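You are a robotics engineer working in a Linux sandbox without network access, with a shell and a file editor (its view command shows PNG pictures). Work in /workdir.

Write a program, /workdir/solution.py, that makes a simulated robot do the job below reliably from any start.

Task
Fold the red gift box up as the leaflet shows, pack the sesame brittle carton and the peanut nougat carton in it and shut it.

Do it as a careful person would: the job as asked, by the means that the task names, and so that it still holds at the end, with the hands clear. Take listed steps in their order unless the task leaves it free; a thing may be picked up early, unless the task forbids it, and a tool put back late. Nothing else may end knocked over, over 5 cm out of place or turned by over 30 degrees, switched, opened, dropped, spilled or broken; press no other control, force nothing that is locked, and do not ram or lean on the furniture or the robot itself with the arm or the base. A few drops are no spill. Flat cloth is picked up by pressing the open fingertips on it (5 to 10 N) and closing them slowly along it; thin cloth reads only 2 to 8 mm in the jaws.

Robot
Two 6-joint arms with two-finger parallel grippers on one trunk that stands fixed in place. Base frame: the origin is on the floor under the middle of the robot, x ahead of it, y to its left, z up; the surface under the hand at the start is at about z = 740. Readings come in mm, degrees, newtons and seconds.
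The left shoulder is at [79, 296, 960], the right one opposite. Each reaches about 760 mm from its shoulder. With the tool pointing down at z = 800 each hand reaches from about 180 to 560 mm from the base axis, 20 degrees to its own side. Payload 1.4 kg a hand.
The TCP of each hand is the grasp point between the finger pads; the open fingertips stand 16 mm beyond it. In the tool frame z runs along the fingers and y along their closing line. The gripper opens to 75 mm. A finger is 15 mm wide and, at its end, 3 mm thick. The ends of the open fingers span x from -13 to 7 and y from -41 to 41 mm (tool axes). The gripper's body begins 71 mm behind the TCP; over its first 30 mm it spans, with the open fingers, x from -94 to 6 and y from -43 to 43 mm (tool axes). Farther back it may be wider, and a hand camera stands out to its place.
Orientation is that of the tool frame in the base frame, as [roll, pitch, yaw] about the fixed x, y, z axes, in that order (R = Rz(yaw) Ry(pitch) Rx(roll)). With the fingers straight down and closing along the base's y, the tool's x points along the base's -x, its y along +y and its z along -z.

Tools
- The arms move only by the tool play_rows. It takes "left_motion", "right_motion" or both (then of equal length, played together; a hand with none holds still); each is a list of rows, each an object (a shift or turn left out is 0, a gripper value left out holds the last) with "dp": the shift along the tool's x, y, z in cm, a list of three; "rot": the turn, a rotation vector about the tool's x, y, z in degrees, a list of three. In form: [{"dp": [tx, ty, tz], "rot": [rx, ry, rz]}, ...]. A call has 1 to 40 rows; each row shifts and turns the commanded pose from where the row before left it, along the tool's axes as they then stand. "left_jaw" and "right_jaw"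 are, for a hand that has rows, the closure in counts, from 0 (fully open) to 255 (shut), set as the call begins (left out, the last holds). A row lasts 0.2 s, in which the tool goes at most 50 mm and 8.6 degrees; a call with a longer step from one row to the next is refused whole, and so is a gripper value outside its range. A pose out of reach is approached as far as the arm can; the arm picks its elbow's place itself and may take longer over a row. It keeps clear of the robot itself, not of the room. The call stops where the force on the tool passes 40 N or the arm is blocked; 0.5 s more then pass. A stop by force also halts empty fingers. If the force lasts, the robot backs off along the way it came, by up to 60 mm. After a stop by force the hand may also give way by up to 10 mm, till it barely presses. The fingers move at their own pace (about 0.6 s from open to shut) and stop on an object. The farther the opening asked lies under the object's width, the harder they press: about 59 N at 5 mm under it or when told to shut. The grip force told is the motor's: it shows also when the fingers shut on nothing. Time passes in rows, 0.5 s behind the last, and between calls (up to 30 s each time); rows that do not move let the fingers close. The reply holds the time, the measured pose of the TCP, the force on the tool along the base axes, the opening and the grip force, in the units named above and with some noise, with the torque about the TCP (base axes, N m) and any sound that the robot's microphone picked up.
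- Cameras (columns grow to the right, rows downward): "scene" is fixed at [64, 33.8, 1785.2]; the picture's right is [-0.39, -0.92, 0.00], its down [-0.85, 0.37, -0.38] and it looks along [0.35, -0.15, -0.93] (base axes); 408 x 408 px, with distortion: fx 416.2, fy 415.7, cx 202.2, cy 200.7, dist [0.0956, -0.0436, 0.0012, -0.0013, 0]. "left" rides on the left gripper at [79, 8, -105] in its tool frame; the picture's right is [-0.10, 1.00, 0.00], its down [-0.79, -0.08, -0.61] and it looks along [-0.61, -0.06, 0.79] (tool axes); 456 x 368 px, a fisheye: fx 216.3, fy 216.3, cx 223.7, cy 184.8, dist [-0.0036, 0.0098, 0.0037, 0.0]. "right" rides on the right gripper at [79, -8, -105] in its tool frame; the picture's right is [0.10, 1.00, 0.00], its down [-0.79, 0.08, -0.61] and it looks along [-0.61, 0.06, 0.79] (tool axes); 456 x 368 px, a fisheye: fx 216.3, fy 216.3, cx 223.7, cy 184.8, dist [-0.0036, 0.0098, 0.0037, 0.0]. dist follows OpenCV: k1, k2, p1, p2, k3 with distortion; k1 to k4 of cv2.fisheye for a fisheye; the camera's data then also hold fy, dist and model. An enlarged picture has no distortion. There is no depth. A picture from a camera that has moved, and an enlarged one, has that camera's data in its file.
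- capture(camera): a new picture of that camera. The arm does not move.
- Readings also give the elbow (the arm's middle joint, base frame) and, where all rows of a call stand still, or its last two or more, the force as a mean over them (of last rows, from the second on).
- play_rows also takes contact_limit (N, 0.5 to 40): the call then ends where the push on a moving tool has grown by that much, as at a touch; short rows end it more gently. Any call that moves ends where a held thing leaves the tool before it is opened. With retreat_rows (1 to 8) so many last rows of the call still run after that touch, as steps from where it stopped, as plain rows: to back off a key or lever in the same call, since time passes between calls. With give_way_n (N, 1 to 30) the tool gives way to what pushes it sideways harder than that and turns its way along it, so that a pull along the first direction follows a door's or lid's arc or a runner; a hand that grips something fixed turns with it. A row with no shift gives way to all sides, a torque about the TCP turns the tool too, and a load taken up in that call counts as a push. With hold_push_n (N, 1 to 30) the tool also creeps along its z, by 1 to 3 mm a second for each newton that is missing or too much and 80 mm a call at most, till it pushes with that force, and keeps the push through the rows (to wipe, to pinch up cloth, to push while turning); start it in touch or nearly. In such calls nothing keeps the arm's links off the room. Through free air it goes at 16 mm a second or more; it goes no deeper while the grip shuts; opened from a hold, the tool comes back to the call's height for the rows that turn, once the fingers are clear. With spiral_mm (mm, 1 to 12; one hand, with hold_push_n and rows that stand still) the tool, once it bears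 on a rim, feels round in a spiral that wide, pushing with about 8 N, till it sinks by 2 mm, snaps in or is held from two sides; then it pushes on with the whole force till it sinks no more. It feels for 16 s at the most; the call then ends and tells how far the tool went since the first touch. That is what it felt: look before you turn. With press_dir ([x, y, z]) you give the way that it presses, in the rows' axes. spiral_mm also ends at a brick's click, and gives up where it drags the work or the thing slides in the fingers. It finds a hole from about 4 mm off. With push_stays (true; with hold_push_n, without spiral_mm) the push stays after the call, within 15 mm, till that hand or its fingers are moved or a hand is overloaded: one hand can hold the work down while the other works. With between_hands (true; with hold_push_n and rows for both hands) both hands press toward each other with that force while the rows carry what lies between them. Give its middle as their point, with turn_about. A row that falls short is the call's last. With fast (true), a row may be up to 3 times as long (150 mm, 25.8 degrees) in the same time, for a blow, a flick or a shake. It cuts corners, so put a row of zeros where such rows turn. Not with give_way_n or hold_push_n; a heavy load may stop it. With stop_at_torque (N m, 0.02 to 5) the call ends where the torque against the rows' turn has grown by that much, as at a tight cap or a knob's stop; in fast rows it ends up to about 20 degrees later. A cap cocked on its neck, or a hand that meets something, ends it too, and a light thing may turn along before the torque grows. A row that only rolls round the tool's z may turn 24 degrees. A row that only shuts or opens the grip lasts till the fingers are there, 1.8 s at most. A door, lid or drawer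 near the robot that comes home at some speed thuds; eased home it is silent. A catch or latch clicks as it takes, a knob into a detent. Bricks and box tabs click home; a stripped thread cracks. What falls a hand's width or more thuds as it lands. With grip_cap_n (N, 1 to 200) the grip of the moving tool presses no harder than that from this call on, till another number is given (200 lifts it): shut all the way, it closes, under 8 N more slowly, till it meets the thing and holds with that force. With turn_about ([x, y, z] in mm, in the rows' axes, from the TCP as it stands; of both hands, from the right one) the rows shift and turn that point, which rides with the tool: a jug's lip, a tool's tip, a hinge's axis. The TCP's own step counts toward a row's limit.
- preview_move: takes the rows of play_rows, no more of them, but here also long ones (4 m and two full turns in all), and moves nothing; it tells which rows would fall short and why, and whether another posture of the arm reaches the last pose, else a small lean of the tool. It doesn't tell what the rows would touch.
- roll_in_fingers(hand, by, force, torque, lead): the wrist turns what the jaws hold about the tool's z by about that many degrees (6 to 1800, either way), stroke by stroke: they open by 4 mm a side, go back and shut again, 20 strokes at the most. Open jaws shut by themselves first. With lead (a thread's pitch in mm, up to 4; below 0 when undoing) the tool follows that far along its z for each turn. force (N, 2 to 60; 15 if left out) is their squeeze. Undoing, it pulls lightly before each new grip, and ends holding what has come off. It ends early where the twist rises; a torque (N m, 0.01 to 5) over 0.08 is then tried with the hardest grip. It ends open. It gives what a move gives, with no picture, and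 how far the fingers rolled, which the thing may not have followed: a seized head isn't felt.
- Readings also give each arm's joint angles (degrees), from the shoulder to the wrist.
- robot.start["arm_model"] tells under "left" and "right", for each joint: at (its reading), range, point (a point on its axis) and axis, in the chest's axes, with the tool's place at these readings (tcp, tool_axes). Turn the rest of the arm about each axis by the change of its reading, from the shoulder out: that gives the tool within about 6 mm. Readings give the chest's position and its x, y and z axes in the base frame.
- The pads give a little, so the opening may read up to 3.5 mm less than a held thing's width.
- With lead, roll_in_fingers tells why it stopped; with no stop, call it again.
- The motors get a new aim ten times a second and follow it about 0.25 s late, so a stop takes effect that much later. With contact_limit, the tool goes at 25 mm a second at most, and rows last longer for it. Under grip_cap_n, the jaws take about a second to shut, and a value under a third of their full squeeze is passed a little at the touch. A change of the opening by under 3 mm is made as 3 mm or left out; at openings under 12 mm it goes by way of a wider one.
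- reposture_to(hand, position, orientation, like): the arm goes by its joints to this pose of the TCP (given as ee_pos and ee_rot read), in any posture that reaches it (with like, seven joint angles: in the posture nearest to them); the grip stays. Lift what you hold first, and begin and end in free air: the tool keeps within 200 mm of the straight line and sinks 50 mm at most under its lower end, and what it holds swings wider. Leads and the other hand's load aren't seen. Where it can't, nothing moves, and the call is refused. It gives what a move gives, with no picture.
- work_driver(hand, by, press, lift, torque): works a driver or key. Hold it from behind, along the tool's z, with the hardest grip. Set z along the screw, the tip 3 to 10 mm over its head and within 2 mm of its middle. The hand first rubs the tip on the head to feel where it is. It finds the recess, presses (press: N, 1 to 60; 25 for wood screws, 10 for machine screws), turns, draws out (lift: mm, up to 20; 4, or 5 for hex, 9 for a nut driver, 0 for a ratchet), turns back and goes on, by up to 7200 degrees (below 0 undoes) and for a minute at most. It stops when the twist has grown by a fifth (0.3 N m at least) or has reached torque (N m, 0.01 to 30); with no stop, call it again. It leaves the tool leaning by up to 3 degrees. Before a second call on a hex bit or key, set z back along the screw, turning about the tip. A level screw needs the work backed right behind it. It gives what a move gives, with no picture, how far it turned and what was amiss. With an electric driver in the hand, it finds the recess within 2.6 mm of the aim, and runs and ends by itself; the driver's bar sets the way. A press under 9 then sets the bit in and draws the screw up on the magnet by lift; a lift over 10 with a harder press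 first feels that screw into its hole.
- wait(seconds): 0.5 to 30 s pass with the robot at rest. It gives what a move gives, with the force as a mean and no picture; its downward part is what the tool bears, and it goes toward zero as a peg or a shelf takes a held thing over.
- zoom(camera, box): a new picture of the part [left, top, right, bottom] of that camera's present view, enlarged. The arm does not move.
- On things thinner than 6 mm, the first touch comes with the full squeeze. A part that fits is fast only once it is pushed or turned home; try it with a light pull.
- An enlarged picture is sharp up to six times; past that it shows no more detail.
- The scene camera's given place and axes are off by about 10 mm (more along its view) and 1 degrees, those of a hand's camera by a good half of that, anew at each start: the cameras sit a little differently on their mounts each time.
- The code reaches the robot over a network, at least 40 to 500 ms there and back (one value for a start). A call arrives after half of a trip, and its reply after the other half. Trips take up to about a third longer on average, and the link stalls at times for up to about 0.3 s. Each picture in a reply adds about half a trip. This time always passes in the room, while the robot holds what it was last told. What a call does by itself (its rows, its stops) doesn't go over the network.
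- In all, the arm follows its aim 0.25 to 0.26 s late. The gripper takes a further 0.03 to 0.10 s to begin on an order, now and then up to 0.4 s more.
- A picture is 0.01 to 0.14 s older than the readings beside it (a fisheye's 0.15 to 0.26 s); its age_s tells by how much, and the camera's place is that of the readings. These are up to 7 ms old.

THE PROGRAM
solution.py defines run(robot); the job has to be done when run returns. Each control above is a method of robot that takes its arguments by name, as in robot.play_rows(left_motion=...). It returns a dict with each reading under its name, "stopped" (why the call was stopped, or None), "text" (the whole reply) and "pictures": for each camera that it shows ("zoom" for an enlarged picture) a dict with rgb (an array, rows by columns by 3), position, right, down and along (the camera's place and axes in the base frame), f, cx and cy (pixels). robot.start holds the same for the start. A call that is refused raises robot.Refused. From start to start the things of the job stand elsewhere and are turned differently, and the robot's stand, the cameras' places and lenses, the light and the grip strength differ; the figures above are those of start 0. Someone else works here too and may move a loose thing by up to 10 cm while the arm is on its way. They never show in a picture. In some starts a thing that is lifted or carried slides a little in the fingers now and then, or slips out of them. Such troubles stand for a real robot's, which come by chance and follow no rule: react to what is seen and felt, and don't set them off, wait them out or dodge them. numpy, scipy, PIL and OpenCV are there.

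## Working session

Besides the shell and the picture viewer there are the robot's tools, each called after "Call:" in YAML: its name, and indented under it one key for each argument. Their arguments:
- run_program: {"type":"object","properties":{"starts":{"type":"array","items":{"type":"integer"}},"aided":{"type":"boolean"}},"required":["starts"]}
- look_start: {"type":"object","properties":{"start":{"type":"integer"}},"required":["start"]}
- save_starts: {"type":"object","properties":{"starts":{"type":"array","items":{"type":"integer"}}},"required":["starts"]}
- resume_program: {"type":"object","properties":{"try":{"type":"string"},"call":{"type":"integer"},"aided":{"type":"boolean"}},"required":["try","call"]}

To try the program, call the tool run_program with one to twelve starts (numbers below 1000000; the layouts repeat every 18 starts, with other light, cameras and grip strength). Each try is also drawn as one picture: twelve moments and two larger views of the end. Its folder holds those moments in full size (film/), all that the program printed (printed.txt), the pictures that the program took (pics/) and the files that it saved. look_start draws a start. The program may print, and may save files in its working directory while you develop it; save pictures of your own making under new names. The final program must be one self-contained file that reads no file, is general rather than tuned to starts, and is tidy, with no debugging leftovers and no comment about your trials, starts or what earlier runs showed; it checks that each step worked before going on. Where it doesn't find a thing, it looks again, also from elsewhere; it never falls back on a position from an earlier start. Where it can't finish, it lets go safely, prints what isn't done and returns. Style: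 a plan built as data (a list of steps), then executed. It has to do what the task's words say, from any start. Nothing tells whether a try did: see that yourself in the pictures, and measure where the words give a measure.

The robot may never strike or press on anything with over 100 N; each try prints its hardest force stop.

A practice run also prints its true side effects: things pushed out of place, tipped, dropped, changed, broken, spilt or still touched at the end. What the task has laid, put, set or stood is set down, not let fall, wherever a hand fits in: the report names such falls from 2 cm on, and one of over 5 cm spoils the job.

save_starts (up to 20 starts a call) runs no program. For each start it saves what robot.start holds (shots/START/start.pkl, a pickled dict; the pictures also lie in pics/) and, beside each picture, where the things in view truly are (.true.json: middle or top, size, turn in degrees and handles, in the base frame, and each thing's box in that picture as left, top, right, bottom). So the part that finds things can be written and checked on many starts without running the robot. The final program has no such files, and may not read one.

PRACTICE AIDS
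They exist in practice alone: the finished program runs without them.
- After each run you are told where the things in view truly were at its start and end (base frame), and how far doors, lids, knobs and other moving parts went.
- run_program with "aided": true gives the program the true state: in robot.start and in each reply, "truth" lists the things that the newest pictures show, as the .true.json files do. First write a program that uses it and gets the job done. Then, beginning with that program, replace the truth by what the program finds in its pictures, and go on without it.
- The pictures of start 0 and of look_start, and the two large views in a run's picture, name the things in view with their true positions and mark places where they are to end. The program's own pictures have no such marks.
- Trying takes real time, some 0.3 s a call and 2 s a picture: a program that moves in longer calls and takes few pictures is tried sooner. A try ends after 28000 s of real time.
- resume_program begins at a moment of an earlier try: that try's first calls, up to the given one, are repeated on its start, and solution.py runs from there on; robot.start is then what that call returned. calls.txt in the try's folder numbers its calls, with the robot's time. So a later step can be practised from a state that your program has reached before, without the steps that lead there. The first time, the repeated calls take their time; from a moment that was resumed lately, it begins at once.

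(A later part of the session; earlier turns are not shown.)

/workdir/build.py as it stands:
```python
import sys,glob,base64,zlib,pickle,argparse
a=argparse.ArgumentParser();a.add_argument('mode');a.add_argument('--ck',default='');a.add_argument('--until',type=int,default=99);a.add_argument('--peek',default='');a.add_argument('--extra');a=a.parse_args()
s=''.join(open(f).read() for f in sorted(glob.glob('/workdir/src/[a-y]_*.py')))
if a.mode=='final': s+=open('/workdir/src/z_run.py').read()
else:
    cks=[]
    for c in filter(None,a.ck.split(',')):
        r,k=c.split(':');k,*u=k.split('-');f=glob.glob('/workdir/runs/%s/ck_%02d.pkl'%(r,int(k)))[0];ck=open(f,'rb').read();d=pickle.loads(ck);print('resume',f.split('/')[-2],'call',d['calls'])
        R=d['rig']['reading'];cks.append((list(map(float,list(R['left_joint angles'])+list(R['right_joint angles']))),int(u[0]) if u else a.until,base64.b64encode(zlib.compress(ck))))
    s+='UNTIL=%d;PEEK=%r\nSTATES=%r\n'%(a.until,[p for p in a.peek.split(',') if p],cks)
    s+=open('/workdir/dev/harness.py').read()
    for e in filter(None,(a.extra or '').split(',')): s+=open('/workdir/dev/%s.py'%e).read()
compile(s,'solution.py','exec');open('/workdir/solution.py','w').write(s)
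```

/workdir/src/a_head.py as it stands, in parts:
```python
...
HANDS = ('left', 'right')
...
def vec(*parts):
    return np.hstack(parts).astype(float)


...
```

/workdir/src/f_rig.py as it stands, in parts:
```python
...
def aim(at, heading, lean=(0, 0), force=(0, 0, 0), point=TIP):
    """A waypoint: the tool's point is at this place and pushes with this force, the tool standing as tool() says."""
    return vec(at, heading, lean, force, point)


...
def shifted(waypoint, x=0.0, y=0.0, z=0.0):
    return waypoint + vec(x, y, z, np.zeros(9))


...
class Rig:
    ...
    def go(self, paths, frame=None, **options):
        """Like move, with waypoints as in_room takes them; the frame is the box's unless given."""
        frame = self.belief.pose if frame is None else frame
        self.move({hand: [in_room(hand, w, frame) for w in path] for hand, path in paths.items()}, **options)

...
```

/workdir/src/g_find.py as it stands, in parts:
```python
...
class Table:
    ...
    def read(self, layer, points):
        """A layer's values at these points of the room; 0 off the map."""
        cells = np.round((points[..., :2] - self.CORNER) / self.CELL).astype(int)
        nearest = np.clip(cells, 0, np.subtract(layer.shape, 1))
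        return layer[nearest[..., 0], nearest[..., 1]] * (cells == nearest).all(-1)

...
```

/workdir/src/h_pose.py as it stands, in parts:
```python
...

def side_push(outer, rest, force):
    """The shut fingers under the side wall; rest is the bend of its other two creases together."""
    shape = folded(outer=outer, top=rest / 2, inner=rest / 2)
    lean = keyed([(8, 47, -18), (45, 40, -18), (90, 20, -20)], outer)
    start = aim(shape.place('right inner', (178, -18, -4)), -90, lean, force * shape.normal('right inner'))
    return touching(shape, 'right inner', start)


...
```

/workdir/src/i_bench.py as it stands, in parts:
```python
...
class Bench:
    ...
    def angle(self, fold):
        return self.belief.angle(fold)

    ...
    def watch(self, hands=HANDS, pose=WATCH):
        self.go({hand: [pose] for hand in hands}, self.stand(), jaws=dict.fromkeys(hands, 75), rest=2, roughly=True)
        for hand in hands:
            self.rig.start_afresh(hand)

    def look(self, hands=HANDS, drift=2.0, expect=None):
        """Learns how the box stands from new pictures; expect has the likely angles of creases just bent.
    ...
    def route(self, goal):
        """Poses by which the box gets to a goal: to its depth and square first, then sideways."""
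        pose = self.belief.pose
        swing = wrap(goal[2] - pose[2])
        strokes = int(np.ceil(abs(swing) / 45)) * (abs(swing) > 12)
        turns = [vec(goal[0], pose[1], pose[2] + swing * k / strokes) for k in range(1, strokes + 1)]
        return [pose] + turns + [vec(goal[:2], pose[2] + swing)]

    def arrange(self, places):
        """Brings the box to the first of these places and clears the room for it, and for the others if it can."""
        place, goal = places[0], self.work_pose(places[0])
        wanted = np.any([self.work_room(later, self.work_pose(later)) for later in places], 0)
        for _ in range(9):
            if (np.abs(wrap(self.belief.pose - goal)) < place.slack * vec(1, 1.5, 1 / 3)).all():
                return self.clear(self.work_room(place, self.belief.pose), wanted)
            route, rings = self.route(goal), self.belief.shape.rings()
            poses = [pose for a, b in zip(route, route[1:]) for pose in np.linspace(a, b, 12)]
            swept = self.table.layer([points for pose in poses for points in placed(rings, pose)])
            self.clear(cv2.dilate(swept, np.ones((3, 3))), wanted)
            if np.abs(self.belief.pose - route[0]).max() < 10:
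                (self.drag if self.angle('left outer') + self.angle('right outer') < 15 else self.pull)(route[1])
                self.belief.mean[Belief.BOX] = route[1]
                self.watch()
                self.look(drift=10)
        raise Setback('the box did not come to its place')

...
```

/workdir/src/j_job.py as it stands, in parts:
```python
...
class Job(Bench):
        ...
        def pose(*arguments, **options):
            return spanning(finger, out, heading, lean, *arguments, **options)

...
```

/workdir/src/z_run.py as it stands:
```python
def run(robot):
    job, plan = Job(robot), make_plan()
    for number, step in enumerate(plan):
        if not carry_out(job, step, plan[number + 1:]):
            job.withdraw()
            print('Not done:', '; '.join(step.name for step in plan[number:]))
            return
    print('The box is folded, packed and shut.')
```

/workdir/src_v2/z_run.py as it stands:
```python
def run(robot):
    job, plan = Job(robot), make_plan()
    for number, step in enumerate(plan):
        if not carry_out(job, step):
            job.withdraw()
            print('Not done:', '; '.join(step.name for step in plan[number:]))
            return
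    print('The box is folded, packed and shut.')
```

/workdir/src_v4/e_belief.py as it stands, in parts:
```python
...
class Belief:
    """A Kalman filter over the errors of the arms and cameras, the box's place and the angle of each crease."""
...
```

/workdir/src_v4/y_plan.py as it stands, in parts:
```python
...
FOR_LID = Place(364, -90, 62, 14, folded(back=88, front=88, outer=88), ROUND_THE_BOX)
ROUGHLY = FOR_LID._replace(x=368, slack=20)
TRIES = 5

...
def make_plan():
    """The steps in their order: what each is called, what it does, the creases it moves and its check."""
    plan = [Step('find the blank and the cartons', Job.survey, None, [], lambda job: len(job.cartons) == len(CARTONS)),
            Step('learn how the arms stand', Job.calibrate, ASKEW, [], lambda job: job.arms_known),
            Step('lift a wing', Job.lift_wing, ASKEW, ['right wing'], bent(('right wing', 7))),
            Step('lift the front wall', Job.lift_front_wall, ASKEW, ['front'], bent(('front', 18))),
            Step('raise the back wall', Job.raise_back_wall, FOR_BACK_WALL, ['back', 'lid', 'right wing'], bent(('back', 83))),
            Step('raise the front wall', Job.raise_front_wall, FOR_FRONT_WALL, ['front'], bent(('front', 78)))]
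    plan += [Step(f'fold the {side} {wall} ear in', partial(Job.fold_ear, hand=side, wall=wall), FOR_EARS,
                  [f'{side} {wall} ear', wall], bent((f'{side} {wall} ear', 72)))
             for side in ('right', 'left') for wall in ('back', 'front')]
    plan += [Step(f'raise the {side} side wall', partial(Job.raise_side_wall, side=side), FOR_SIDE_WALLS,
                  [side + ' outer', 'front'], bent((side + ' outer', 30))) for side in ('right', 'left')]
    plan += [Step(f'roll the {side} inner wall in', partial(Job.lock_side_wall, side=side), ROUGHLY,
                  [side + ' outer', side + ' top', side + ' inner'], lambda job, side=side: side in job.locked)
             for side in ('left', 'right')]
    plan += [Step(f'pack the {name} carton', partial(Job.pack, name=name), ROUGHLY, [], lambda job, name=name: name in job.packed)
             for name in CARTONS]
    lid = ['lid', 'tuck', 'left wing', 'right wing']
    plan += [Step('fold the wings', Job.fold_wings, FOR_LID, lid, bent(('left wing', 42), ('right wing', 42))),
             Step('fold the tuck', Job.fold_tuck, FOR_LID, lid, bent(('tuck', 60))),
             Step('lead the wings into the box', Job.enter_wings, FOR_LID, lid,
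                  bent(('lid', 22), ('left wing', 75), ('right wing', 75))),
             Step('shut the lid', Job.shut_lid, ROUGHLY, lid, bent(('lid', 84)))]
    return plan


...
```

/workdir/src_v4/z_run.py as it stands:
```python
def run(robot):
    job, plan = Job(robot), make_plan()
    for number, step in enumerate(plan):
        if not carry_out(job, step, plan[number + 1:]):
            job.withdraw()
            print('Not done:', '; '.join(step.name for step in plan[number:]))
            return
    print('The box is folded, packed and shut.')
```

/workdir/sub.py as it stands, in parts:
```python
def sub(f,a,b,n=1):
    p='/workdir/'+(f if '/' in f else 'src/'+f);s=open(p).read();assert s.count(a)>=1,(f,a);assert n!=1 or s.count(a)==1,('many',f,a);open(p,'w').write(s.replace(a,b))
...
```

```bash
cd /workdir && python3 - <<'EOF'
from sub import *
sub('h_pose.py',"def side_push(outer, rest, force):",'''def side_hold(gap=0.0, force=0.0):
    """Both open fingertips against the upright side wall."""
    return aim((80 + gap, 0, 26), 0, (42, 0), (-force, 0, 0), vec(-4, 0, 16))


def side_push(outer, rest, force):''')
sub('i_bench.py',"""                (self.drag if self.angle('left outer') + self.angle('right outer') < 15 else self.pull)(route[1])
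""","""                flat = self.angle('left outer') + self.angle('right outer') < 15
                (self.drag if flat else self.shove if self.angle('lid') > 12 else self.pull)(route[1])
""")
s=open('src/i_bench.py').read().rstrip('\n')+'''

    def shove(self, goal):
        """Moves the box to a pose between both hands, for its lid hangs over the front wall."""
        over = shifted(side_hold(40), z=70)
        self.go(dict.fromkeys(HANDS, [over, side_hold(20)]), jaws=dict.fromkeys(HANDS, 60))
        self.go(dict.fromkeys(HANDS, [side_hold(), side_hold(0, 4)]), speed=30)
        self.go(dict.fromkeys(HANDS, [side_hold(0, 4)]), goal, speed=40)
        self.go(dict.fromkeys(HANDS, [side_hold(20), over]), goal)


'''
open('src/i_bench.py','w').write(s)
sub('y_plan.py',"TRIES = 5","FOR_SHUTTING = FOR_LID._replace(x=358, slack=32)\nTRIES = 5")
sub('y_plan.py',"Job.shut_lid, ROUGHLY,","Job.shut_lid, FOR_SHUTTING,")
EOF
python3 dev/dry3.py 19 'job.shove(vec(358,0,-90))'; python3 dev/dry3.py 17 'job.pull(vec(364,0,-90))'
```

```text
   LONG ROW left [513.  25. 766.  72.  13.  40.] 14.606142133068788 9.411681771290064
yaw -110 x: (260, 290, 320, 350, 380, 420, 460, 500)
 -110   B=-24     B=6      ok      ok      ok      ok     E=2       X
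  -55   B=-24     B=6      ok      ok      ok      ok      ok   E=-32
    0   B=-24     B=6      ok      ok      ok      ok      ok    E=-9
   55   B=-24     B=6      ok      ok      ok      ok    J4=6    E=-3
  110   B=-24    J6=0    J6=0    J6=0    J6=0    J6=0    J4=0    E=-0
yaw -90 x: (260, 290, 320, 350, 380, 420, 460, 500)
 -110      ok      ok      ok      ok      ok      ok      ok      ok
  -55      ok      ok      ok      ok      ok      ok      ok      ok
    0      ok      ok      ok      ok      ok      ok      ok      ok
   55      ok      ok      ok      ok      ok      ok      ok      ok
  110      ok      ok      ok      ok      ok      ok      ok      ok
   LONG ROW right [513. -25. 766. 288.  13. -40.] 14.683703814550817 9.380957932739179
yaw -70 x: (260, 290, 320, 350, 380, 420, 460, 500)
 -110   B=-24    J6=0    J6=0    J6=0    J6=0    J6=0    J4=0    E=-0
  -55   B=-24     B=6      ok      ok      ok      ok    J4=6    E=-3
    0   B=-24     B=6      ok      ok      ok      ok      ok    E=-9
   55   B=-24     B=6      ok      ok      ok      ok      ok   E=-32
  110   B=-24     B=6      ok      ok      ok      ok     E=1       X
yaw -110 x: (260, 290, 320, 350, 380, 420, 460, 500)
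 -110   B=-34   B=-10      ok      ok      ok      ok      ok      ok
  -55   B=-39   B=-10      ok      ok      ok      ok      ok      ok
    0   B=-39   B=-10      ok      ok      ok      ok      ok      ok
   55     B=7      ok      ok      ok      ok      ok      ok      ok
  110     B=7      ok      ok      ok      ok      ok      ok      ok
yaw -90 x: (260, 290, 320, 350, 380, 420, 460, 500)
 -110   B=-12      ok      ok      ok      ok      ok      ok      ok
  -55   B=-14      ok      ok      ok      ok      ok      ok      ok
    0   B=-14      ok      ok      ok      ok      ok      ok      ok
   55   B=-12      ok      ok      ok      ok      ok      ok      ok
  110   B=-12      ok      ok      ok      ok      ok      ok      ok
yaw -70 x: (260, 290, 320, 350, 380, 420, 460, 500)
 -110     B=7      ok      ok      ok      ok      ok      ok      ok
  -55     B=7      ok      ok      ok      ok      ok      ok      ok
    0     B=7      ok      ok      ok      ok      ok      ok      ok
   55   B=-39    B=-9      ok      ok      ok      ok      ok      ok
  110   B=-34   B=-10      ok      ok      ok      ok      ok      ok
```

```bash
cd /workdir && cat > dev/shove.py <<'EOF'

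def _sh(job):
    goal=job.belief.pose+vec(35,-30 if job.belief.pose[1]>0 else 40,8);job.shove(goal);job.belief.mean[Belief.BOX]=goal;job.watch();job.look(drift=10)
AFTER={'lead the wings into the box':_sh}
EOF
python3 build.py dev --extra shove
```

```text
(no output)
```

Call:
run_program:
  starts: [100003,200007,300011,400019,500023,600029,700031,800044,900058,123456,654321,777777]
  aided: true

```text
start 100003: the program ran to its end; ended at 1195 s after 580 calls; force stops 0; side effects: none; picture: runs/080_start100003/film.png
truly, at the start (base frame, mm): red gift box middle [319.0, -81.0, 741.0], turned -74.0 degrees; sesame brittle carton middle [369.0, 101.0, 750.0], turned 148.0 degrees; red gift box inside top [323.0, -80.0, 742.0], turned -74.0 degrees; peanut nougat carton middle [555.0, 172.0, 749.0], turned 89.0 degrees; red gift box front wall middle [240.0, -104.0, 741.0], turned to -0.0 degrees (shut 90.0, open 0.0); purple lead middle [322.0, 450.0, 742.0]; red gift box left front ear middle [214.0, -8.0, 741.0], turned to -0.0 degrees (shut 90.0, open 0.0); red gift box right front ear middle [269.0, -199.0, 741.0], turned to -0.0 degrees (shut 90.0, open 0.0); red gift box left outer wall middle [289.0, 22.0, 741.0], turned to -0.0 degrees (shut 90.0, open 0.0); red gift box right outer wall middle [349.0, -185.0, 741.0], turned to -0.0 degrees (shut 90.0, open 0.0); green lead middle [322.0, 340.0, 742.0]; red gift box back wall middle [398.0, -59.0, 741.0], turned to 0.0 degrees (shut 90.0, open 0.0); red gift box left wall top middle [280.0, 52.0, 741.0], turned to -0.0 degrees (shut 90.0, open 0.0); red gift box right wall top middle [357.0, -215.0, 741.0], turned to -0.0 degrees (shut 90.0, open 0.0); red gift box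 left back ear middle [369.0, 36.0, 741.0], turned to 0.0 degrees (shut 90.0, open 0.0); red gift box left inner wall middle [272.0, 81.0, 741.0], turned to -0.0 degrees (shut 90.0, open 0.0)
truly, at the end (base frame, mm): red gift box middle [398.0, 31.0, 741.0], turned -80.0 degrees; red gift box right wall top middle [411.0, -44.0, 799.0], turned to 88.0 degrees (shut 90.0, open 0.0); red gift box left wall top middle [385.0, 106.0, 799.0], turned to 87.5 degrees (shut 90.0, open 0.0); red gift box right outer wall middle [412.0, -47.0, 770.0], turned to 89.5 degrees (shut 90.0, open 0.0); red gift box left outer wall middle [385.0, 108.0, 770.0], turned to 89.5 degrees (shut 90.0, open 0.0); red gift box right inner wall middle [411.0, -42.0, 771.0], turned to 91.3 degrees (shut 90.0, open 0.0); red gift box left inner wall middle [386.0, 103.0, 771.0], turned to 91.8 degrees (shut 90.0, open 0.0); red gift box right back ear middle [440.0, -39.0, 768.0], turned to 89.5 degrees (shut 90.0, open 0.0); red gift box lid middle [398.0, 31.0, 797.0], turned to 90.9 degrees (shut 90.0, open 0.0); red gift box front wall middle [345.0, 22.0, 770.0], turned to 89.1 degrees (shut 90.0, open 0.0); green lead middle [322.0, 340.0, 742.0]; red gift box back wall middle [450.0, 40.0, 770.0], turned to 91.3 degrees (shut 90.0, open 0.0); green round plug middle [442.0, 318.0, 746.0], turned -90.0 degrees; green flat plug middle [441.0, 362.0, 745.0], turned -90.0 degrees; purple lead middle [322.0, 450.0, 742.0]; gift box leaflet middle [747.0, -27.0, 873.0], turned -90.0 degrees
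truly, parts that move: red gift box front wall turns from 90 (shut) to 0 (open) degrees: -0 at the start, -0 to 145.1 on the way, 89.1 at the end; red gift box left front ear turns from 90 (shut) to 0 (open) degrees: -0 at the start, -8.3 to 160.8 on the way, 89.5 at the end; red gift box right front ear turns from 90 (shut) to 0 (open) degrees: -0 at the start, -8.3 to 161.2 on the way, 89.5 at the end; red gift box left outer wall turns from 90 (shut) to 0 (open) degrees: -0 at the start, -3.5 to 90.5 on the way, 89.5 at the end; red gift box right outer wall turns from 90 (shut) to 0 (open) degrees: -0 at the start, -2.1 to 90.5 on the way, 89.5 at the end; red gift box back wall turns from 90 (shut) to 0 (open) degrees: 0 at the start, -0.3 to 91.3 on the way, 91.3 at the end; red gift box left wall top turns from 90 (shut) to 0 (open) degrees: -0 at the start, -0.5 to 103 on the way, 87.5 at the end; red gift box right wall top turns from 90 (shut) to 0 (open) degrees: -0 at the start, -0.3 to 103.6 on the way, 88 at the end
OK step 19 t=1194 real=1510

start 200007: the program ran to its end; ended at 1061 s after 583 calls; force stops 0; side effects: none; picture: runs/080_start200007/film.png
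truly, at the start (base frame, mm): red gift box middle [355.0, -129.0, 741.0], turned -98.0 degrees; sesame brittle carton middle [377.0, 206.0, 749.0], turned 6.0 degrees; red gift box inside top [359.0, -130.0, 742.0], turned -98.0 degrees; peanut nougat carton middle [438.0, 36.0, 751.0], turned 150.0 degrees; red gift box left inner wall middle [379.0, 39.0, 741.0], turned to 0.0 degrees (shut 90.0, open 0.0); red gift box left wall top middle [375.0, 8.0, 741.0], turned to -0.0 degrees (shut 90.0, open 0.0); red gift box left front ear middle [289.0, -19.0, 741.0], turned to -0.0 degrees (shut 90.0, open 0.0); red gift box front wall middle [274.0, -117.0, 741.0], turned to -0.0 degrees (shut 90.0, open 0.0); red gift box left outer wall middle [371.0, -23.0, 741.0], turned to -0.0 degrees (shut 90.0, open 0.0); red gift box right front ear middle [261.0, -216.0, 741.0], turned to -0.0 degrees (shut 90.0, open 0.0); red gift box right outer wall middle [340.0, -235.0, 741.0], turned to -0.0 degrees (shut 90.0, open 0.0); red gift box back wall middle [437.0, -141.0, 741.0], turned to 0.0 degrees (shut 90.0, open 0.0); red gift box right wall top middle [336.0, -266.0, 741.0], turned to -0.0 degrees (shut 90.0, open 0.0); red gift box left back ear middle [450.0, -42.0, 741.0], turned to 0.0 degrees (shut 90.0, open 0.0); green lead middle [372.0, 290.0, 742.0]; red gift box right back ear middle [421.0, -239.0, 741.0], turned to 0.0 degrees (shut 90.0, open 0.0)
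truly, at the end (base frame, mm): red gift box middle [392.0, 38.0, 741.0], turned -81.0 degrees; red gift box right wall top middle [404.0, -37.0, 799.0], turned to 87.6 degrees (shut 90.0, open 0.0); red gift box left wall top middle [380.0, 113.0, 799.0], turned to 87.9 degrees (shut 90.0, open 0.0); red gift box right lid wing middle [402.0, -32.0, 775.0], turned to 89.0 degrees (shut 90.0, open 0.0); red gift box right outer wall middle [404.0, -40.0, 770.0], turned to 89.5 degrees (shut 90.0, open 0.0); red gift box left outer wall middle [379.0, 116.0, 770.0], turned to 89.5 degrees (shut 90.0, open 0.0); red gift box right inner wall middle [403.0, -34.0, 771.0], turned to 91.7 degrees (shut 90.0, open 0.0); red gift box left inner wall middle [380.0, 110.0, 771.0], turned to 91.4 degrees (shut 90.0, open 0.0); red gift box right back ear middle [433.0, -33.0, 768.0], turned to 89.5 degrees (shut 90.0, open 0.0); red gift box lid middle [392.0, 38.0, 797.0], turned to 90.9 degrees (shut 90.0, open 0.0); green lead middle [372.0, 290.0, 742.0]; red gift box front wall middle [338.0, 30.0, 770.0], turned to 89.1 degrees (shut 90.0, open 0.0); red gift box back wall middle [444.0, 46.0, 770.0], turned to 91.3 degrees (shut 90.0, open 0.0); green round plug middle [492.0, 268.0, 746.0], turned -90.0 degrees; green flat plug middle [491.0, 312.0, 745.0], turned -90.0 degrees; purple lead middle [372.0, 400.0, 742.0]
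truly, parts that move: red gift box left inner wall turns from 90 (shut) to 0 (open) degrees: 0 at the start, -0.4 to 102.6 on the way, 91.4 at the end; red gift box left wall top turns from 90 (shut) to 0 (open) degrees: -0 at the start, -0.3 to 100.4 on the way, 87.9 at the end; red gift box left front ear turns from 90 (shut) to 0 (open) degrees: -0 at the start, -9.7 to 163.8 on the way, 89.5 at the end; red gift box front wall turns from 90 (shut) to 0 (open) degrees: -0 at the start, -0 to 145.8 on the way, 89.1 at the end; red gift box left outer wall turns from 90 (shut) to 0 (open) degrees: -0 at the start, -4.1 to 90.5 on the way, 89.5 at the end; red gift box right front ear turns from 90 (shut) to 0 (open) degrees: -0 at the start, -9.7 to 161.1 on the way, 89.5 at the end; red gift box right outer wall turns from 90 (shut) to 0 (open) degrees: -0 at the start, -2.7 to 90.5 on the way, 89.5 at the end; red gift box back wall turns from 90 (shut) to 0 (open) degrees: 0 at the start, -0.5 to 91.8 on the way, 91.3 at the end
OK step 19 t=1060 real=1523

start 300011: the program ran to its end; ended at 1083 s after 577 calls; force stops 0; side effects: none; picture: runs/080_start300011/film.png
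truly, at the start (base frame, mm): red gift box middle [349.0, -107.0, 741.0], turned -79.0 degrees; sesame brittle carton middle [383.0, 131.0, 750.0], turned -133.0 degrees; red gift box inside top [353.0, -106.0, 742.0], turned -79.0 degrees; peanut nougat carton middle [559.0, 123.0, 749.0], turned 86.0 degrees; red gift box right outer wall middle [371.0, -212.0, 741.0], turned to -0.0 degrees (shut 90.0, open 0.0); red gift box right wall top middle [377.0, -243.0, 741.0], turned to -0.0 degrees (shut 90.0, open 0.0); red gift box right front ear middle [290.0, -220.0, 741.0], turned to -0.0 degrees (shut 90.0, open 0.0); red gift box right back ear middle [448.0, -188.0, 741.0], turned to 0.0 degrees (shut 90.0, open 0.0); red gift box front wall middle [269.0, -123.0, 741.0], turned to -0.0 degrees (shut 90.0, open 0.0); red gift box right inner wall middle [383.0, -273.0, 741.0], turned to -0.0 degrees (shut 90.0, open 0.0); red gift box back wall middle [430.0, -90.0, 741.0], turned to 0.0 degrees (shut 90.0, open 0.0); purple lead middle [372.0, 450.0, 742.0]; red gift box right lid wing middle [529.0, -164.0, 741.0], turned to 0.0 degrees (shut 90.0, open 0.0); red gift box left outer wall middle [328.0, -1.0, 741.0], turned to -0.0 degrees (shut 90.0, open 0.0); red gift box left front ear middle [250.0, -25.0, 741.0], turned to -0.0 degrees (shut 90.0, open 0.0); red gift box lid middle [510.0, -74.0, 741.0], turned to -0.0 degrees (shut 90.0, open 0.0)
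truly, at the end (base frame, mm): red gift box middle [389.0, 39.0, 741.0], turned -81.0 degrees; sesame brittle carton middle [420.0, 43.0, 751.0], turned 99.0 degrees; red gift box inside top [393.0, 40.0, 742.0], turned -81.0 degrees; red gift box right wall top middle [400.0, -36.0, 799.0], turned to 88.2 degrees (shut 90.0, open 0.0); red gift box left wall top middle [377.0, 114.0, 799.0], turned to 87.4 degrees (shut 90.0, open 0.0); red gift box right outer wall middle [400.0, -39.0, 770.0], turned to 89.5 degrees (shut 90.0, open 0.0); red gift box left lid wing middle [378.0, 109.0, 775.0], turned to 89.0 degrees (shut 90.0, open 0.0); red gift box left outer wall middle [377.0, 117.0, 770.0], turned to 89.5 degrees (shut 90.0, open 0.0); red gift box right inner wall middle [400.0, -34.0, 771.0], turned to 91.1 degrees (shut 90.0, open 0.0); red gift box left inner wall middle [378.0, 112.0, 771.0], turned to 91.9 degrees (shut 90.0, open 0.0); red gift box left back ear middle [407.0, 119.0, 768.0], turned to 89.5 degrees (shut 90.0, open 0.0); red gift box lid middle [389.0, 39.0, 797.0], turned to 90.9 degrees (shut 90.0, open 0.0); red gift box front wall middle [335.0, 31.0, 770.0], turned to 89.1 degrees (shut 90.0, open 0.0); green lead middle [372.0, 340.0, 742.0]; red gift box back wall middle [441.0, 47.0, 770.0], turned to 91.3 degrees (shut 90.0, open 0.0); green round plug middle [492.0, 318.0, 746.0], turned -90.0 degrees
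truly, parts that move: red gift box right outer wall turns from 90 (shut) to 0 (open) degrees: -0 at the start, -1.9 to 90.5 on the way, 89.5 at the end; red gift box right wall top turns from 90 (shut) to 0 (open) degrees: -0 at the start, -0.3 to 103.4 on the way, 88.2 at the end; red gift box right front ear turns from 90 (shut) to 0 (open) degrees: -0 at the start, -8.7 to 159.9 on the way, 89.5 at the end; red gift box right back ear turns from 90 (shut) to 0 (open) degrees: 0 at the start, -46.4 to 163.3 on the way, 89.5 at the end; red gift box front wall turns from 90 (shut) to 0 (open) degrees: -0 at the start, -0 to 145.3 on the way, 89.1 at the end; red gift box right inner wall turns from 90 (shut) to 0 (open) degrees: -0 at the start, -0 to 105.7 on the way, 91.1 at the end; red gift box back wall turns from 90 (shut) to 0 (open) degrees: 0 at the start, -0.2 to 91.6 on the way, 91.3 at the end; red gift box right lid wing turns from 90 (shut) to 0 (open) degrees: 0 at the start, 0 to 108.8 on the way, 89 at the end
OK step 19 t=1082 real=1531

start 400019: the program ran to its end; ended at 1274 s after 700 calls; force stops 0; side effects: none; picture: runs/080_start400019/film.png
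truly, at the start (base frame, mm): red gift box middle [349.0, -107.0, 741.0], turned -79.0 degrees; sesame brittle carton middle [383.0, 131.0, 750.0], turned -133.0 degrees; red gift box inside top [353.0, -106.0, 742.0], turned -79.0 degrees; peanut nougat carton middle [559.0, 123.0, 749.0], turned 86.0 degrees; red gift box right outer wall middle [371.0, -212.0, 741.0], turned to -0.0 degrees (shut 90.0, open 0.0); red gift box right wall top middle [377.0, -243.0, 741.0], turned to -0.0 degrees (shut 90.0, open 0.0); red gift box right front ear middle [290.0, -220.0, 741.0], turned to -0.0 degrees (shut 90.0, open 0.0); purple lead middle [372.0, 450.0, 742.0]; red gift box right inner wall middle [383.0, -273.0, 741.0], turned to -0.0 degrees (shut 90.0, open 0.0); red gift box right back ear middle [448.0, -188.0, 741.0], turned to 0.0 degrees (shut 90.0, open 0.0); red gift box front wall middle [269.0, -123.0, 741.0], turned to -0.0 degrees (shut 90.0, open 0.0); red gift box back wall middle [430.0, -90.0, 741.0], turned to 0.0 degrees (shut 90.0, open 0.0); purple flat plug middle [491.0, 472.0, 745.0], turned -90.0 degrees; purple round plug middle [492.0, 428.0, 746.0], turned -90.0 degrees; green lead middle [372.0, 340.0, 742.0]; red gift box right lid wing middle [529.0, -164.0, 741.0], turned to 0.0 degrees (shut 90.0, open 0.0)
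truly, at the end (base frame, mm): red gift box middle [287.0, 5.0, 741.0], turned -89.0 degrees; sesame brittle carton middle [318.0, 3.0, 751.0], turned 92.0 degrees; red gift box inside top [291.0, 5.0, 742.0], turned -89.0 degrees; peanut nougat carton middle [277.0, 0.0, 751.0], turned 92.0 degrees; red gift box left lid wing middle [323.0, 90.0, 853.0], turned to 49.5 degrees (shut 90.0, open 0.0); red gift box right lid wing middle [326.0, -78.0, 853.0], turned to 49.6 degrees (shut 90.0, open 0.0); red gift box left wall top middle [285.0, 81.0, 799.0], turned to 96.9 degrees (shut 90.0, open 0.0); red gift box right wall top middle [288.0, -71.0, 799.0], turned to 97.1 degrees (shut 90.0, open 0.0); red gift box tuck flap middle [316.0, 5.0, 900.0], turned to 98.4 degrees (shut 90.0, open 0.0); red gift box left outer wall middle [285.0, 83.0, 770.0], turned to 89.6 degrees (shut 90.0, open 0.0); red gift box left back ear middle [315.0, 82.0, 768.0], turned to 89.5 degrees (shut 90.0, open 0.0); red gift box left inner wall middle [285.0, 78.0, 770.0], turned to 82.6 degrees (shut 90.0, open 0.0); red gift box right outer wall middle [288.0, -74.0, 770.0], turned to 89.6 degrees (shut 90.0, open 0.0); red gift box right inner wall middle [288.0, -69.0, 770.0], turned to 82.2 degrees (shut 90.0, open 0.0); red gift box lid middle [341.0, 6.0, 851.0], turned to -1.0 degrees (shut 90.0, open 0.0); red gift box back wall middle [340.0, 6.0, 770.0], turned to 90.0 degrees (shut 90.0, open 0.0)
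truly, parts that move: red gift box right outer wall turns from 90 (shut) to 0 (open) degrees: -0 at the start, -2.5 to 90.5 on the way, 89.6 at the end; red gift box right wall top turns from 90 (shut) to 0 (open) degrees: -0 at the start, -0.4 to 102.8 on the way, 97.1 at the end; red gift box right front ear turns from 90 (shut) to 0 (open) degrees: -0 at the start, -7.1 to 160.6 on the way, 89.5 at the end; red gift box right inner wall turns from 90 (shut) to 0 (open) degrees: -0 at the start, -0 to 104.2 on the way, 82.2 at the end; red gift box right back ear turns from 90 (shut) to 0 (open) degrees: 0 at the start, -47.5 to 164.1 on the way, 89.5 at the end; red gift box front wall turns from 90 (shut) to 0 (open) degrees: -0 at the start, -0 to 144.5 on the way, 90.3 at the end; red gift box back wall turns from 90 (shut) to 0 (open) degrees: 0 at the start, -0.2 to 92.1 on the way, 90 at the end; red gift box right lid wing turns from 90 (shut) to 0 (open) degrees: 0 at the start, 0 to 107.7 on the way, 49.6 at the end
FAILED step 19 t=1273 real=1646 again 19 | again 19 | again 19 | again 19

start 500023: the program ran to its end; ended at 1129 s after 577 calls; force stops 0; side effects: none; picture: runs/080_start500023/film.png
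truly, at the start (base frame, mm): red gift box middle [292.0, -57.0, 741.0], turned -81.0 degrees; sesame brittle carton middle [280.0, 253.0, 749.0], turned -171.0 degrees; red gift box inside top [296.0, -56.0, 742.0], turned -81.0 degrees; peanut nougat carton middle [453.0, 182.0, 749.0], turned -118.0 degrees; red gift box front wall middle [211.0, -70.0, 741.0], turned to 0.0 degrees (shut 90.0, open 0.0); red gift box left outer wall middle [275.0, 49.0, 741.0], turned to -0.0 degrees (shut 90.0, open 0.0); red gift box left front ear middle [196.0, 28.0, 741.0], turned to -0.0 degrees (shut 90.0, open 0.0); red gift box back wall middle [373.0, -44.0, 741.0], turned to -0.0 degrees (shut 90.0, open 0.0); red gift box left wall top middle [270.0, 80.0, 741.0], turned to 0.0 degrees (shut 90.0, open 0.0); red gift box left inner wall middle [265.0, 110.0, 741.0], turned to 0.0 degrees (shut 90.0, open 0.0); red gift box left back ear middle [356.0, 54.0, 741.0], turned to 0.0 degrees (shut 90.0, open 0.0); red gift box right outer wall middle [309.0, -163.0, 741.0], turned to -0.0 degrees (shut 90.0, open 0.0); red gift box right front ear middle [228.0, -168.0, 741.0], turned to -0.0 degrees (shut 90.0, open 0.0); green round plug middle [392.0, 368.0, 746.0], turned -90.0 degrees; red gift box right back ear middle [388.0, -142.0, 741.0], turned to 0.0 degrees (shut 90.0, open 0.0); red gift box right wall top middle [314.0, -194.0, 741.0], turned to 0.0 degrees (shut 90.0, open 0.0)
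truly, at the end (base frame, mm): red gift box middle [406.0, 33.0, 741.0], turned -82.0 degrees; red gift box right wall top middle [417.0, -43.0, 799.0], turned to 87.5 degrees (shut 90.0, open 0.0); red gift box left wall top middle [395.0, 108.0, 799.0], turned to 87.6 degrees (shut 90.0, open 0.0); red gift box right outer wall middle [417.0, -45.0, 770.0], turned to 89.5 degrees (shut 90.0, open 0.0); red gift box right lid wing middle [415.0, -37.0, 775.0], turned to 89.0 degrees (shut 90.0, open 0.0); red gift box left outer wall middle [395.0, 110.0, 770.0], turned to 89.5 degrees (shut 90.0, open 0.0); red gift box right inner wall middle [416.0, -40.0, 771.0], turned to 91.8 degrees (shut 90.0, open 0.0); red gift box left inner wall middle [396.0, 105.0, 771.0], turned to 91.7 degrees (shut 90.0, open 0.0); red gift box right back ear middle [446.0, -39.0, 768.0], turned to 89.5 degrees (shut 90.0, open 0.0); red gift box lid middle [406.0, 33.0, 797.0], turned to 90.9 degrees (shut 90.0, open 0.0); red gift box front wall middle [353.0, 25.0, 770.0], turned to 89.1 degrees (shut 90.0, open 0.0); red gift box back wall middle [458.0, 40.0, 770.0], turned to 91.3 degrees (shut 90.0, open 0.0); green lead middle [272.0, 390.0, 742.0]; gift box leaflet middle [696.0, -65.0, 873.0], turned -92.0 degrees; purple lead middle [272.0, 500.0, 742.0]; ticket rest middle [285.0, -490.0, 749.0], turned -90.0 degrees
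truly, parts that move: red gift box front wall turns from 90 (shut) to 0 (open) degrees: 0 at the start, 0 to 145.2 on the way, 89.1 at the end; red gift box left outer wall turns from 90 (shut) to 0 (open) degrees: -0 at the start, -3.8 to 90.5 on the way, 89.5 at the end; red gift box left front ear turns from 90 (shut) to 0 (open) degrees: -0 at the start, -8.4 to 160 on the way, 89.5 at the end; red gift box back wall turns from 90 (shut) to 0 (open) degrees: -0 at the start, -0.3 to 93.8 on the way, 91.3 at the end; red gift box left wall top turns from 90 (shut) to 0 (open) degrees: 0 at the start, -0.5 to 104 on the way, 87.6 at the end; red gift box left inner wall turns from 90 (shut) to 0 (open) degrees: 0 at the start, -0.1 to 104.2 on the way, 91.7 at the end; red gift box left back ear turns from 90 (shut) to 0 (open) degrees: 0 at the start, -41.8 to 158.6 on the way, 89.5 at the end; red gift box right outer wall turns from 90 (shut) to 0 (open) degrees: -0 at the start, -1.9 to 90.5 on the way, 89.5 at the end
OK step 19 t=1128 real=1464

start 600029: the program ran to its end; ended at 1186 s after 608 calls; force stops 0; side effects: none; picture: runs/080_start600029/film.png
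truly, at the start (base frame, mm): red gift box middle [289.0, -119.0, 741.0], turned -109.0 degrees; sesame brittle carton middle [324.0, 192.0, 749.0], turned -29.0 degrees; red gift box inside top [293.0, -120.0, 742.0], turned -109.0 degrees; peanut nougat carton middle [545.0, 104.0, 749.0], turned 67.0 degrees; purple lead middle [322.0, 400.0, 742.0]; red gift box back wall middle [367.0, -146.0, 741.0], turned to -0.0 degrees (shut 90.0, open 0.0); red gift box front wall middle [211.0, -91.0, 741.0], turned to 0.0 degrees (shut 90.0, open 0.0); red gift box right outer wall middle [253.0, -220.0, 741.0], turned to -0.0 degrees (shut 90.0, open 0.0); red gift box left outer wall middle [325.0, -17.0, 741.0], turned to -0.0 degrees (shut 90.0, open 0.0); red gift box right back ear middle [332.0, -239.0, 741.0], turned to 0.0 degrees (shut 90.0, open 0.0); red gift box left back ear middle [398.0, -52.0, 741.0], turned to 0.0 degrees (shut 90.0, open 0.0); red gift box right wall top middle [243.0, -249.0, 741.0], turned to 0.0 degrees (shut 90.0, open 0.0); red gift box right front ear middle [179.0, -185.0, 741.0], turned to -0.0 degrees (shut 90.0, open 0.0); red gift box left front ear middle [246.0, 2.0, 741.0], turned to -0.0 degrees (shut 90.0, open 0.0); red gift box left wall top middle [335.0, 12.0, 741.0], turned to 0.0 degrees (shut 90.0, open 0.0); red gift box lid middle [443.0, -173.0, 741.0], turned to -0.0 degrees (shut 90.0, open 0.0)
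truly, at the end (base frame, mm): red gift box middle [386.0, 34.0, 741.0], turned -80.0 degrees; red gift box right wall top middle [400.0, -41.0, 799.0], turned to 88.9 degrees (shut 90.0, open 0.0); red gift box left wall top middle [372.0, 109.0, 799.0], turned to 87.8 degrees (shut 90.0, open 0.0); red gift box left front ear middle [342.0, 103.0, 769.0], turned to 89.5 degrees (shut 90.0, open 0.0); red gift box right outer wall middle [400.0, -43.0, 770.0], turned to 89.5 degrees (shut 90.0, open 0.0); red gift box left outer wall middle [372.0, 111.0, 770.0], turned to 89.5 degrees (shut 90.0, open 0.0); red gift box right inner wall middle [399.0, -38.0, 771.0], turned to 90.3 degrees (shut 90.0, open 0.0); red gift box left inner wall middle [373.0, 106.0, 771.0], turned to 91.5 degrees (shut 90.0, open 0.0); red gift box left back ear middle [401.0, 114.0, 768.0], turned to 89.5 degrees (shut 90.0, open 0.0); green lead middle [322.0, 290.0, 742.0]; red gift box lid middle [386.0, 34.0, 797.0], turned to 90.9 degrees (shut 90.0, open 0.0); red gift box front wall middle [333.0, 24.0, 770.0], turned to 89.1 degrees (shut 90.0, open 0.0); green round plug middle [442.0, 268.0, 746.0], turned -90.0 degrees; green flat plug middle [441.0, 312.0, 745.0], turned -90.0 degrees; purple lead middle [322.0, 400.0, 742.0]; purple flat plug middle [441.0, 422.0, 745.0], turned -90.0 degrees
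truly, parts that move: red gift box back wall turns from 90 (shut) to 0 (open) degrees: -0 at the start, -0.2 to 92.1 on the way, 91.3 at the end; red gift box front wall turns from 90 (shut) to 0 (open) degrees: 0 at the start, 0 to 145.2 on the way, 89.1 at the end; red gift box right outer wall turns from 90 (shut) to 0 (open) degrees: -0 at the start, -1.8 to 90.5 on the way, 89.5 at the end; red gift box left outer wall turns from 90 (shut) to 0 (open) degrees: -0 at the start, -3.3 to 90.5 on the way, 89.5 at the end; red gift box right back ear turns from 90 (shut) to 0 (open) degrees: 0 at the start, -34.6 to 164.3 on the way, 89.5 at the end; red gift box left back ear turns from 90 (shut) to 0 (open) degrees: 0 at the start, -34.6 to 160.9 on the way, 89.5 at the end; red gift box right wall top turns from 90 (shut) to 0 (open) degrees: 0 at the start, -0.3 to 103.8 on the way, 88.9 at the end; red gift box right front ear turns from 90 (shut) to 0 (open) degrees: -0 at the start, -8.6 to 162.7 on the way, 89.5 at the end
OK step 19 t=1186 real=1562 again 3

start 700031: the program ran to its end; ended at 1090 s after 601 calls; force stops 0; side effects: none; picture: runs/080_start700031/film.png
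truly, at the start (base frame, mm): red gift box middle [559.0, -168.0, 741.0], turned 150.0 degrees; sesame brittle carton middle [372.0, 223.0, 749.0], turned 133.0 degrees; red gift box inside top [557.0, -172.0, 742.0], turned 150.0 degrees; peanut nougat carton middle [377.0, -1.0, 749.0], turned 29.0 degrees; purple lead middle [422.0, 450.0, 742.0]; green lead middle [422.0, 340.0, 742.0]; purple flat plug middle [541.0, 472.0, 745.0], turned -90.0 degrees; purple round plug middle [542.0, 428.0, 746.0], turned -90.0 degrees; green flat plug middle [541.0, 362.0, 745.0], turned -90.0 degrees; red gift box right lid wing middle [396.0, -264.0, 741.0], turned to 0.0 degrees (shut 90.0, open 0.0); red gift box right back ear middle [433.0, -188.0, 741.0], turned to 0.0 degrees (shut 90.0, open 0.0); green round plug middle [542.0, 318.0, 746.0], turned -90.0 degrees; red gift box right inner wall middle [413.0, -82.0, 741.0], turned to 0.0 degrees (shut 90.0, open 0.0); red gift box right wall top middle [440.0, -98.0, 741.0], turned to 0.0 degrees (shut 90.0, open 0.0); red gift box right outer wall middle [467.0, -114.0, 741.0], turned to -0.0 degrees (shut 90.0, open 0.0); red gift box lid middle [476.0, -310.0, 741.0], turned to -0.0 degrees (shut 90.0, open 0.0)
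truly, at the end (base frame, mm): red gift box middle [392.0, 34.0, 741.0], turned -82.0 degrees; red gift box right wall top middle [403.0, -42.0, 799.0], turned to 88.0 degrees (shut 90.0, open 0.0); red gift box left wall top middle [382.0, 109.0, 799.0], turned to 87.4 degrees (shut 90.0, open 0.0); red gift box right front ear middle [372.0, -46.0, 769.0], turned to 89.5 degrees (shut 90.0, open 0.0); red gift box right lid wing middle [401.0, -36.0, 775.0], turned to 89.0 degrees (shut 90.0, open 0.0); red gift box right outer wall middle [403.0, -44.0, 770.0], turned to 89.5 degrees (shut 90.0, open 0.0); red gift box left outer wall middle [382.0, 111.0, 770.0], turned to 89.5 degrees (shut 90.0, open 0.0); red gift box right inner wall middle [402.0, -39.0, 771.0], turned to 91.3 degrees (shut 90.0, open 0.0); red gift box left inner wall middle [382.0, 106.0, 771.0], turned to 91.9 degrees (shut 90.0, open 0.0); red gift box right back ear middle [432.0, -38.0, 768.0], turned to 89.5 degrees (shut 90.0, open 0.0); red gift box lid middle [392.0, 34.0, 797.0], turned to 90.9 degrees (shut 90.0, open 0.0); red gift box front wall middle [339.0, 26.0, 770.0], turned to 89.1 degrees (shut 90.0, open 0.0); red gift box back wall middle [445.0, 41.0, 770.0], turned to 91.3 degrees (shut 90.0, open 0.0); green lead middle [422.0, 340.0, 742.0]; green round plug middle [542.0, 318.0, 746.0], turned -90.0 degrees; green flat plug middle [541.0, 362.0, 745.0], turned -90.0 degrees
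truly, parts that move: red gift box right lid wing turns from 90 (shut) to 0 (open) degrees: 0 at the start, 0 to 107.5 on the way, 89 at the end; red gift box right back ear turns from 90 (shut) to 0 (open) degrees: 0 at the start, -51.2 to 164.9 on the way, 89.5 at the end; red gift box right inner wall turns from 90 (shut) to 0 (open) degrees: 0 at the start, 0 to 111 on the way, 91.3 at the end; red gift box right wall top turns from 90 (shut) to 0 (open) degrees: 0 at the start, -0.2 to 103.6 on the way, 88 at the end; red gift box right outer wall turns from 90 (shut) to 0 (open) degrees: -0 at the start, -2 to 90.5 on the way, 89.5 at the end; red gift box lid turns from 90 (shut) to 0 (open) degrees: -0 at the start, -58 to 90.9 on the way, 90.9 at the end; red gift box back wall turns from 90 (shut) to 0 (open) degrees: -0 at the start, -0.2 to 92 on the way, 91.3 at the end; red gift box tuck flap turns from 90 (shut) to 0 (open) degrees: -0 at the start, -0 to 133.3 on the way, 88.6 at the end
OK step 19 t=1090 real=1515

start 800044: the program ran to its end; ended at 495 s after 275 calls; force stops 0; side effects: none; picture: runs/080_start800044/film.png
truly, at the start (base frame, mm): red gift box middle [307.0, -94.0, 741.0], turned -55.0 degrees; sesame brittle carton middle [457.0, 134.0, 750.0], turned -90.0 degrees; red gift box inside top [311.0, -92.0, 742.0], turned -55.0 degrees; peanut nougat carton middle [363.0, 185.0, 749.0], turned -85.0 degrees; red gift box right outer wall middle [369.0, -182.0, 741.0], turned to -0.0 degrees (shut 90.0, open 0.0); red gift box right wall top middle [387.0, -208.0, 741.0], turned to -0.0 degrees (shut 90.0, open 0.0); red gift box right back ear middle [430.0, -130.0, 741.0], turned to -0.0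 degrees (shut 90.0, open 0.0); red gift box right inner wall middle [404.0, -233.0, 741.0], turned to -0.0 degrees (shut 90.0, open 0.0); red gift box right front ear middle [298.0, -222.0, 741.0], turned to -0.0 degrees (shut 90.0, open 0.0); red gift box back wall middle [375.0, -47.0, 741.0], turned to -0.0 degrees (shut 90.0, open 0.0); red gift box front wall middle [240.0, -141.0, 741.0], turned to -0.0 degrees (shut 90.0, open 0.0); red gift box right lid wing middle [495.0, -75.0, 741.0], turned to 0.0 degrees (shut 90.0, open 0.0); red gift box lid middle [442.0, -1.0, 741.0], turned to -0.0 degrees (shut 90.0, open 0.0); red gift box left lid wing middle [391.0, 75.0, 741.0], turned to 0.0 degrees (shut 90.0, open 0.0); red gift box left outer wall middle [246.0, -6.0, 741.0], turned to 0.0 degrees (shut 90.0, open 0.0); red gift box left back ear middle [317.0, 34.0, 741.0], turned to 0.0 degrees (shut 90.0, open 0.0)
truly, at the end (base frame, mm): red gift box middle [311.0, -25.0, 741.0], turned -128.0 degrees; sesame brittle carton middle [500.0, 252.0, 749.0], turned 0.0 degrees; red gift box inside top [314.0, -28.0, 742.0], turned -128.0 degrees; peanut nougat carton middle [354.0, 299.0, 749.0], turned 1.0 degrees; red gift box left front ear middle [308.0, 103.0, 741.0], turned to 0.5 degrees (shut 90.0, open 0.0); red gift box right inner wall middle [206.0, -159.0, 741.0], turned to 0.1 degrees (shut 90.0, open 0.0); red gift box right wall top middle [225.0, -134.0, 741.0], turned to 0.2 degrees (shut 90.0, open 0.0); red gift box right outer wall middle [244.0, -110.0, 741.0], turned to 0.2 degrees (shut 90.0, open 0.0); red gift box right back ear middle [313.0, -153.0, 741.0], turned to 0.5 degrees (shut 90.0, open 0.0); red gift box left wall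 top middle [396.0, 84.0, 741.0], turned to 0.1 degrees (shut 90.0, open 0.0); red gift box left outer wall middle [377.0, 59.0, 741.0], turned to 0.3 degrees (shut 90.0, open 0.0); red gift box left inner wall middle [415.0, 108.0, 741.0], turned to -0.0 degrees (shut 90.0, open 0.0); red gift box front wall middle [246.0, 25.0, 741.0], turned to 0.3 degrees (shut 90.0, open 0.0); red gift box right front ear middle [186.0, -54.0, 741.0], turned to 0.4 degrees (shut 90.0, open 0.0); red gift box right lid wing middle [385.0, -199.0, 745.0], turned to 11.5 degrees (shut 90.0, open 0.0); red gift box back wall middle [376.0, -76.0, 741.0], turned to 0.0 degrees (shut 90.0, open 0.0)
truly, parts that move: red gift box right outer wall turns from 90 (shut) to 0 (open) degrees: -0 at the start, -0 to 0.2 on the way, 0.2 at the end; red gift box right wall top turns from 90 (shut) to 0 (open) degrees: -0 at the start, -0 to 0.3 on the way, 0.2 at the end; red gift box right back ear turns from 90 (shut) to 0 (open) degrees: -0 at the start, -0 to 0.6 on the way, 0.5 at the end; red gift box right inner wall turns from 90 (shut) to 0 (open) degrees: -0 at the start, -0 to 0.1 on the way, 0.1 at the end; red gift box right front ear turns from 90 (shut) to 0 (open) degrees: -0 at the start, -0 to 0.4 on the way, 0.4 at the end; red gift box back wall turns from 90 (shut) to 0 (open) degrees: -0 at the start, -0.2 to 0.1 on the way, 0 at the end; red gift box front wall turns from 90 (shut) to 0 (open) degrees: -0 at the start, -0 to 0.5 on the way, 0.3 at the end; red gift box right lid wing turns from 90 (shut) to 0 (open) degrees: 0 at the start, 0 to 38.7 on the way, 11.5 at the end
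FAILED step 3 t=494 real=564 lift the front wall: a move fell short (out of reach) | again 3 | lift the front wall: a move fell short (out of reach) | again 3 | lift the front wall: a move fell short (out of reach) | again 3 | lift the front wall: a move fell short (out of reach) | again 3 | lift the front wall: a move fell short (out of reach)

start 900058: the program ran to its end; ended at 1208 s after 585 calls; force stops 0; side effects: none; picture: runs/080_start900058/film.png
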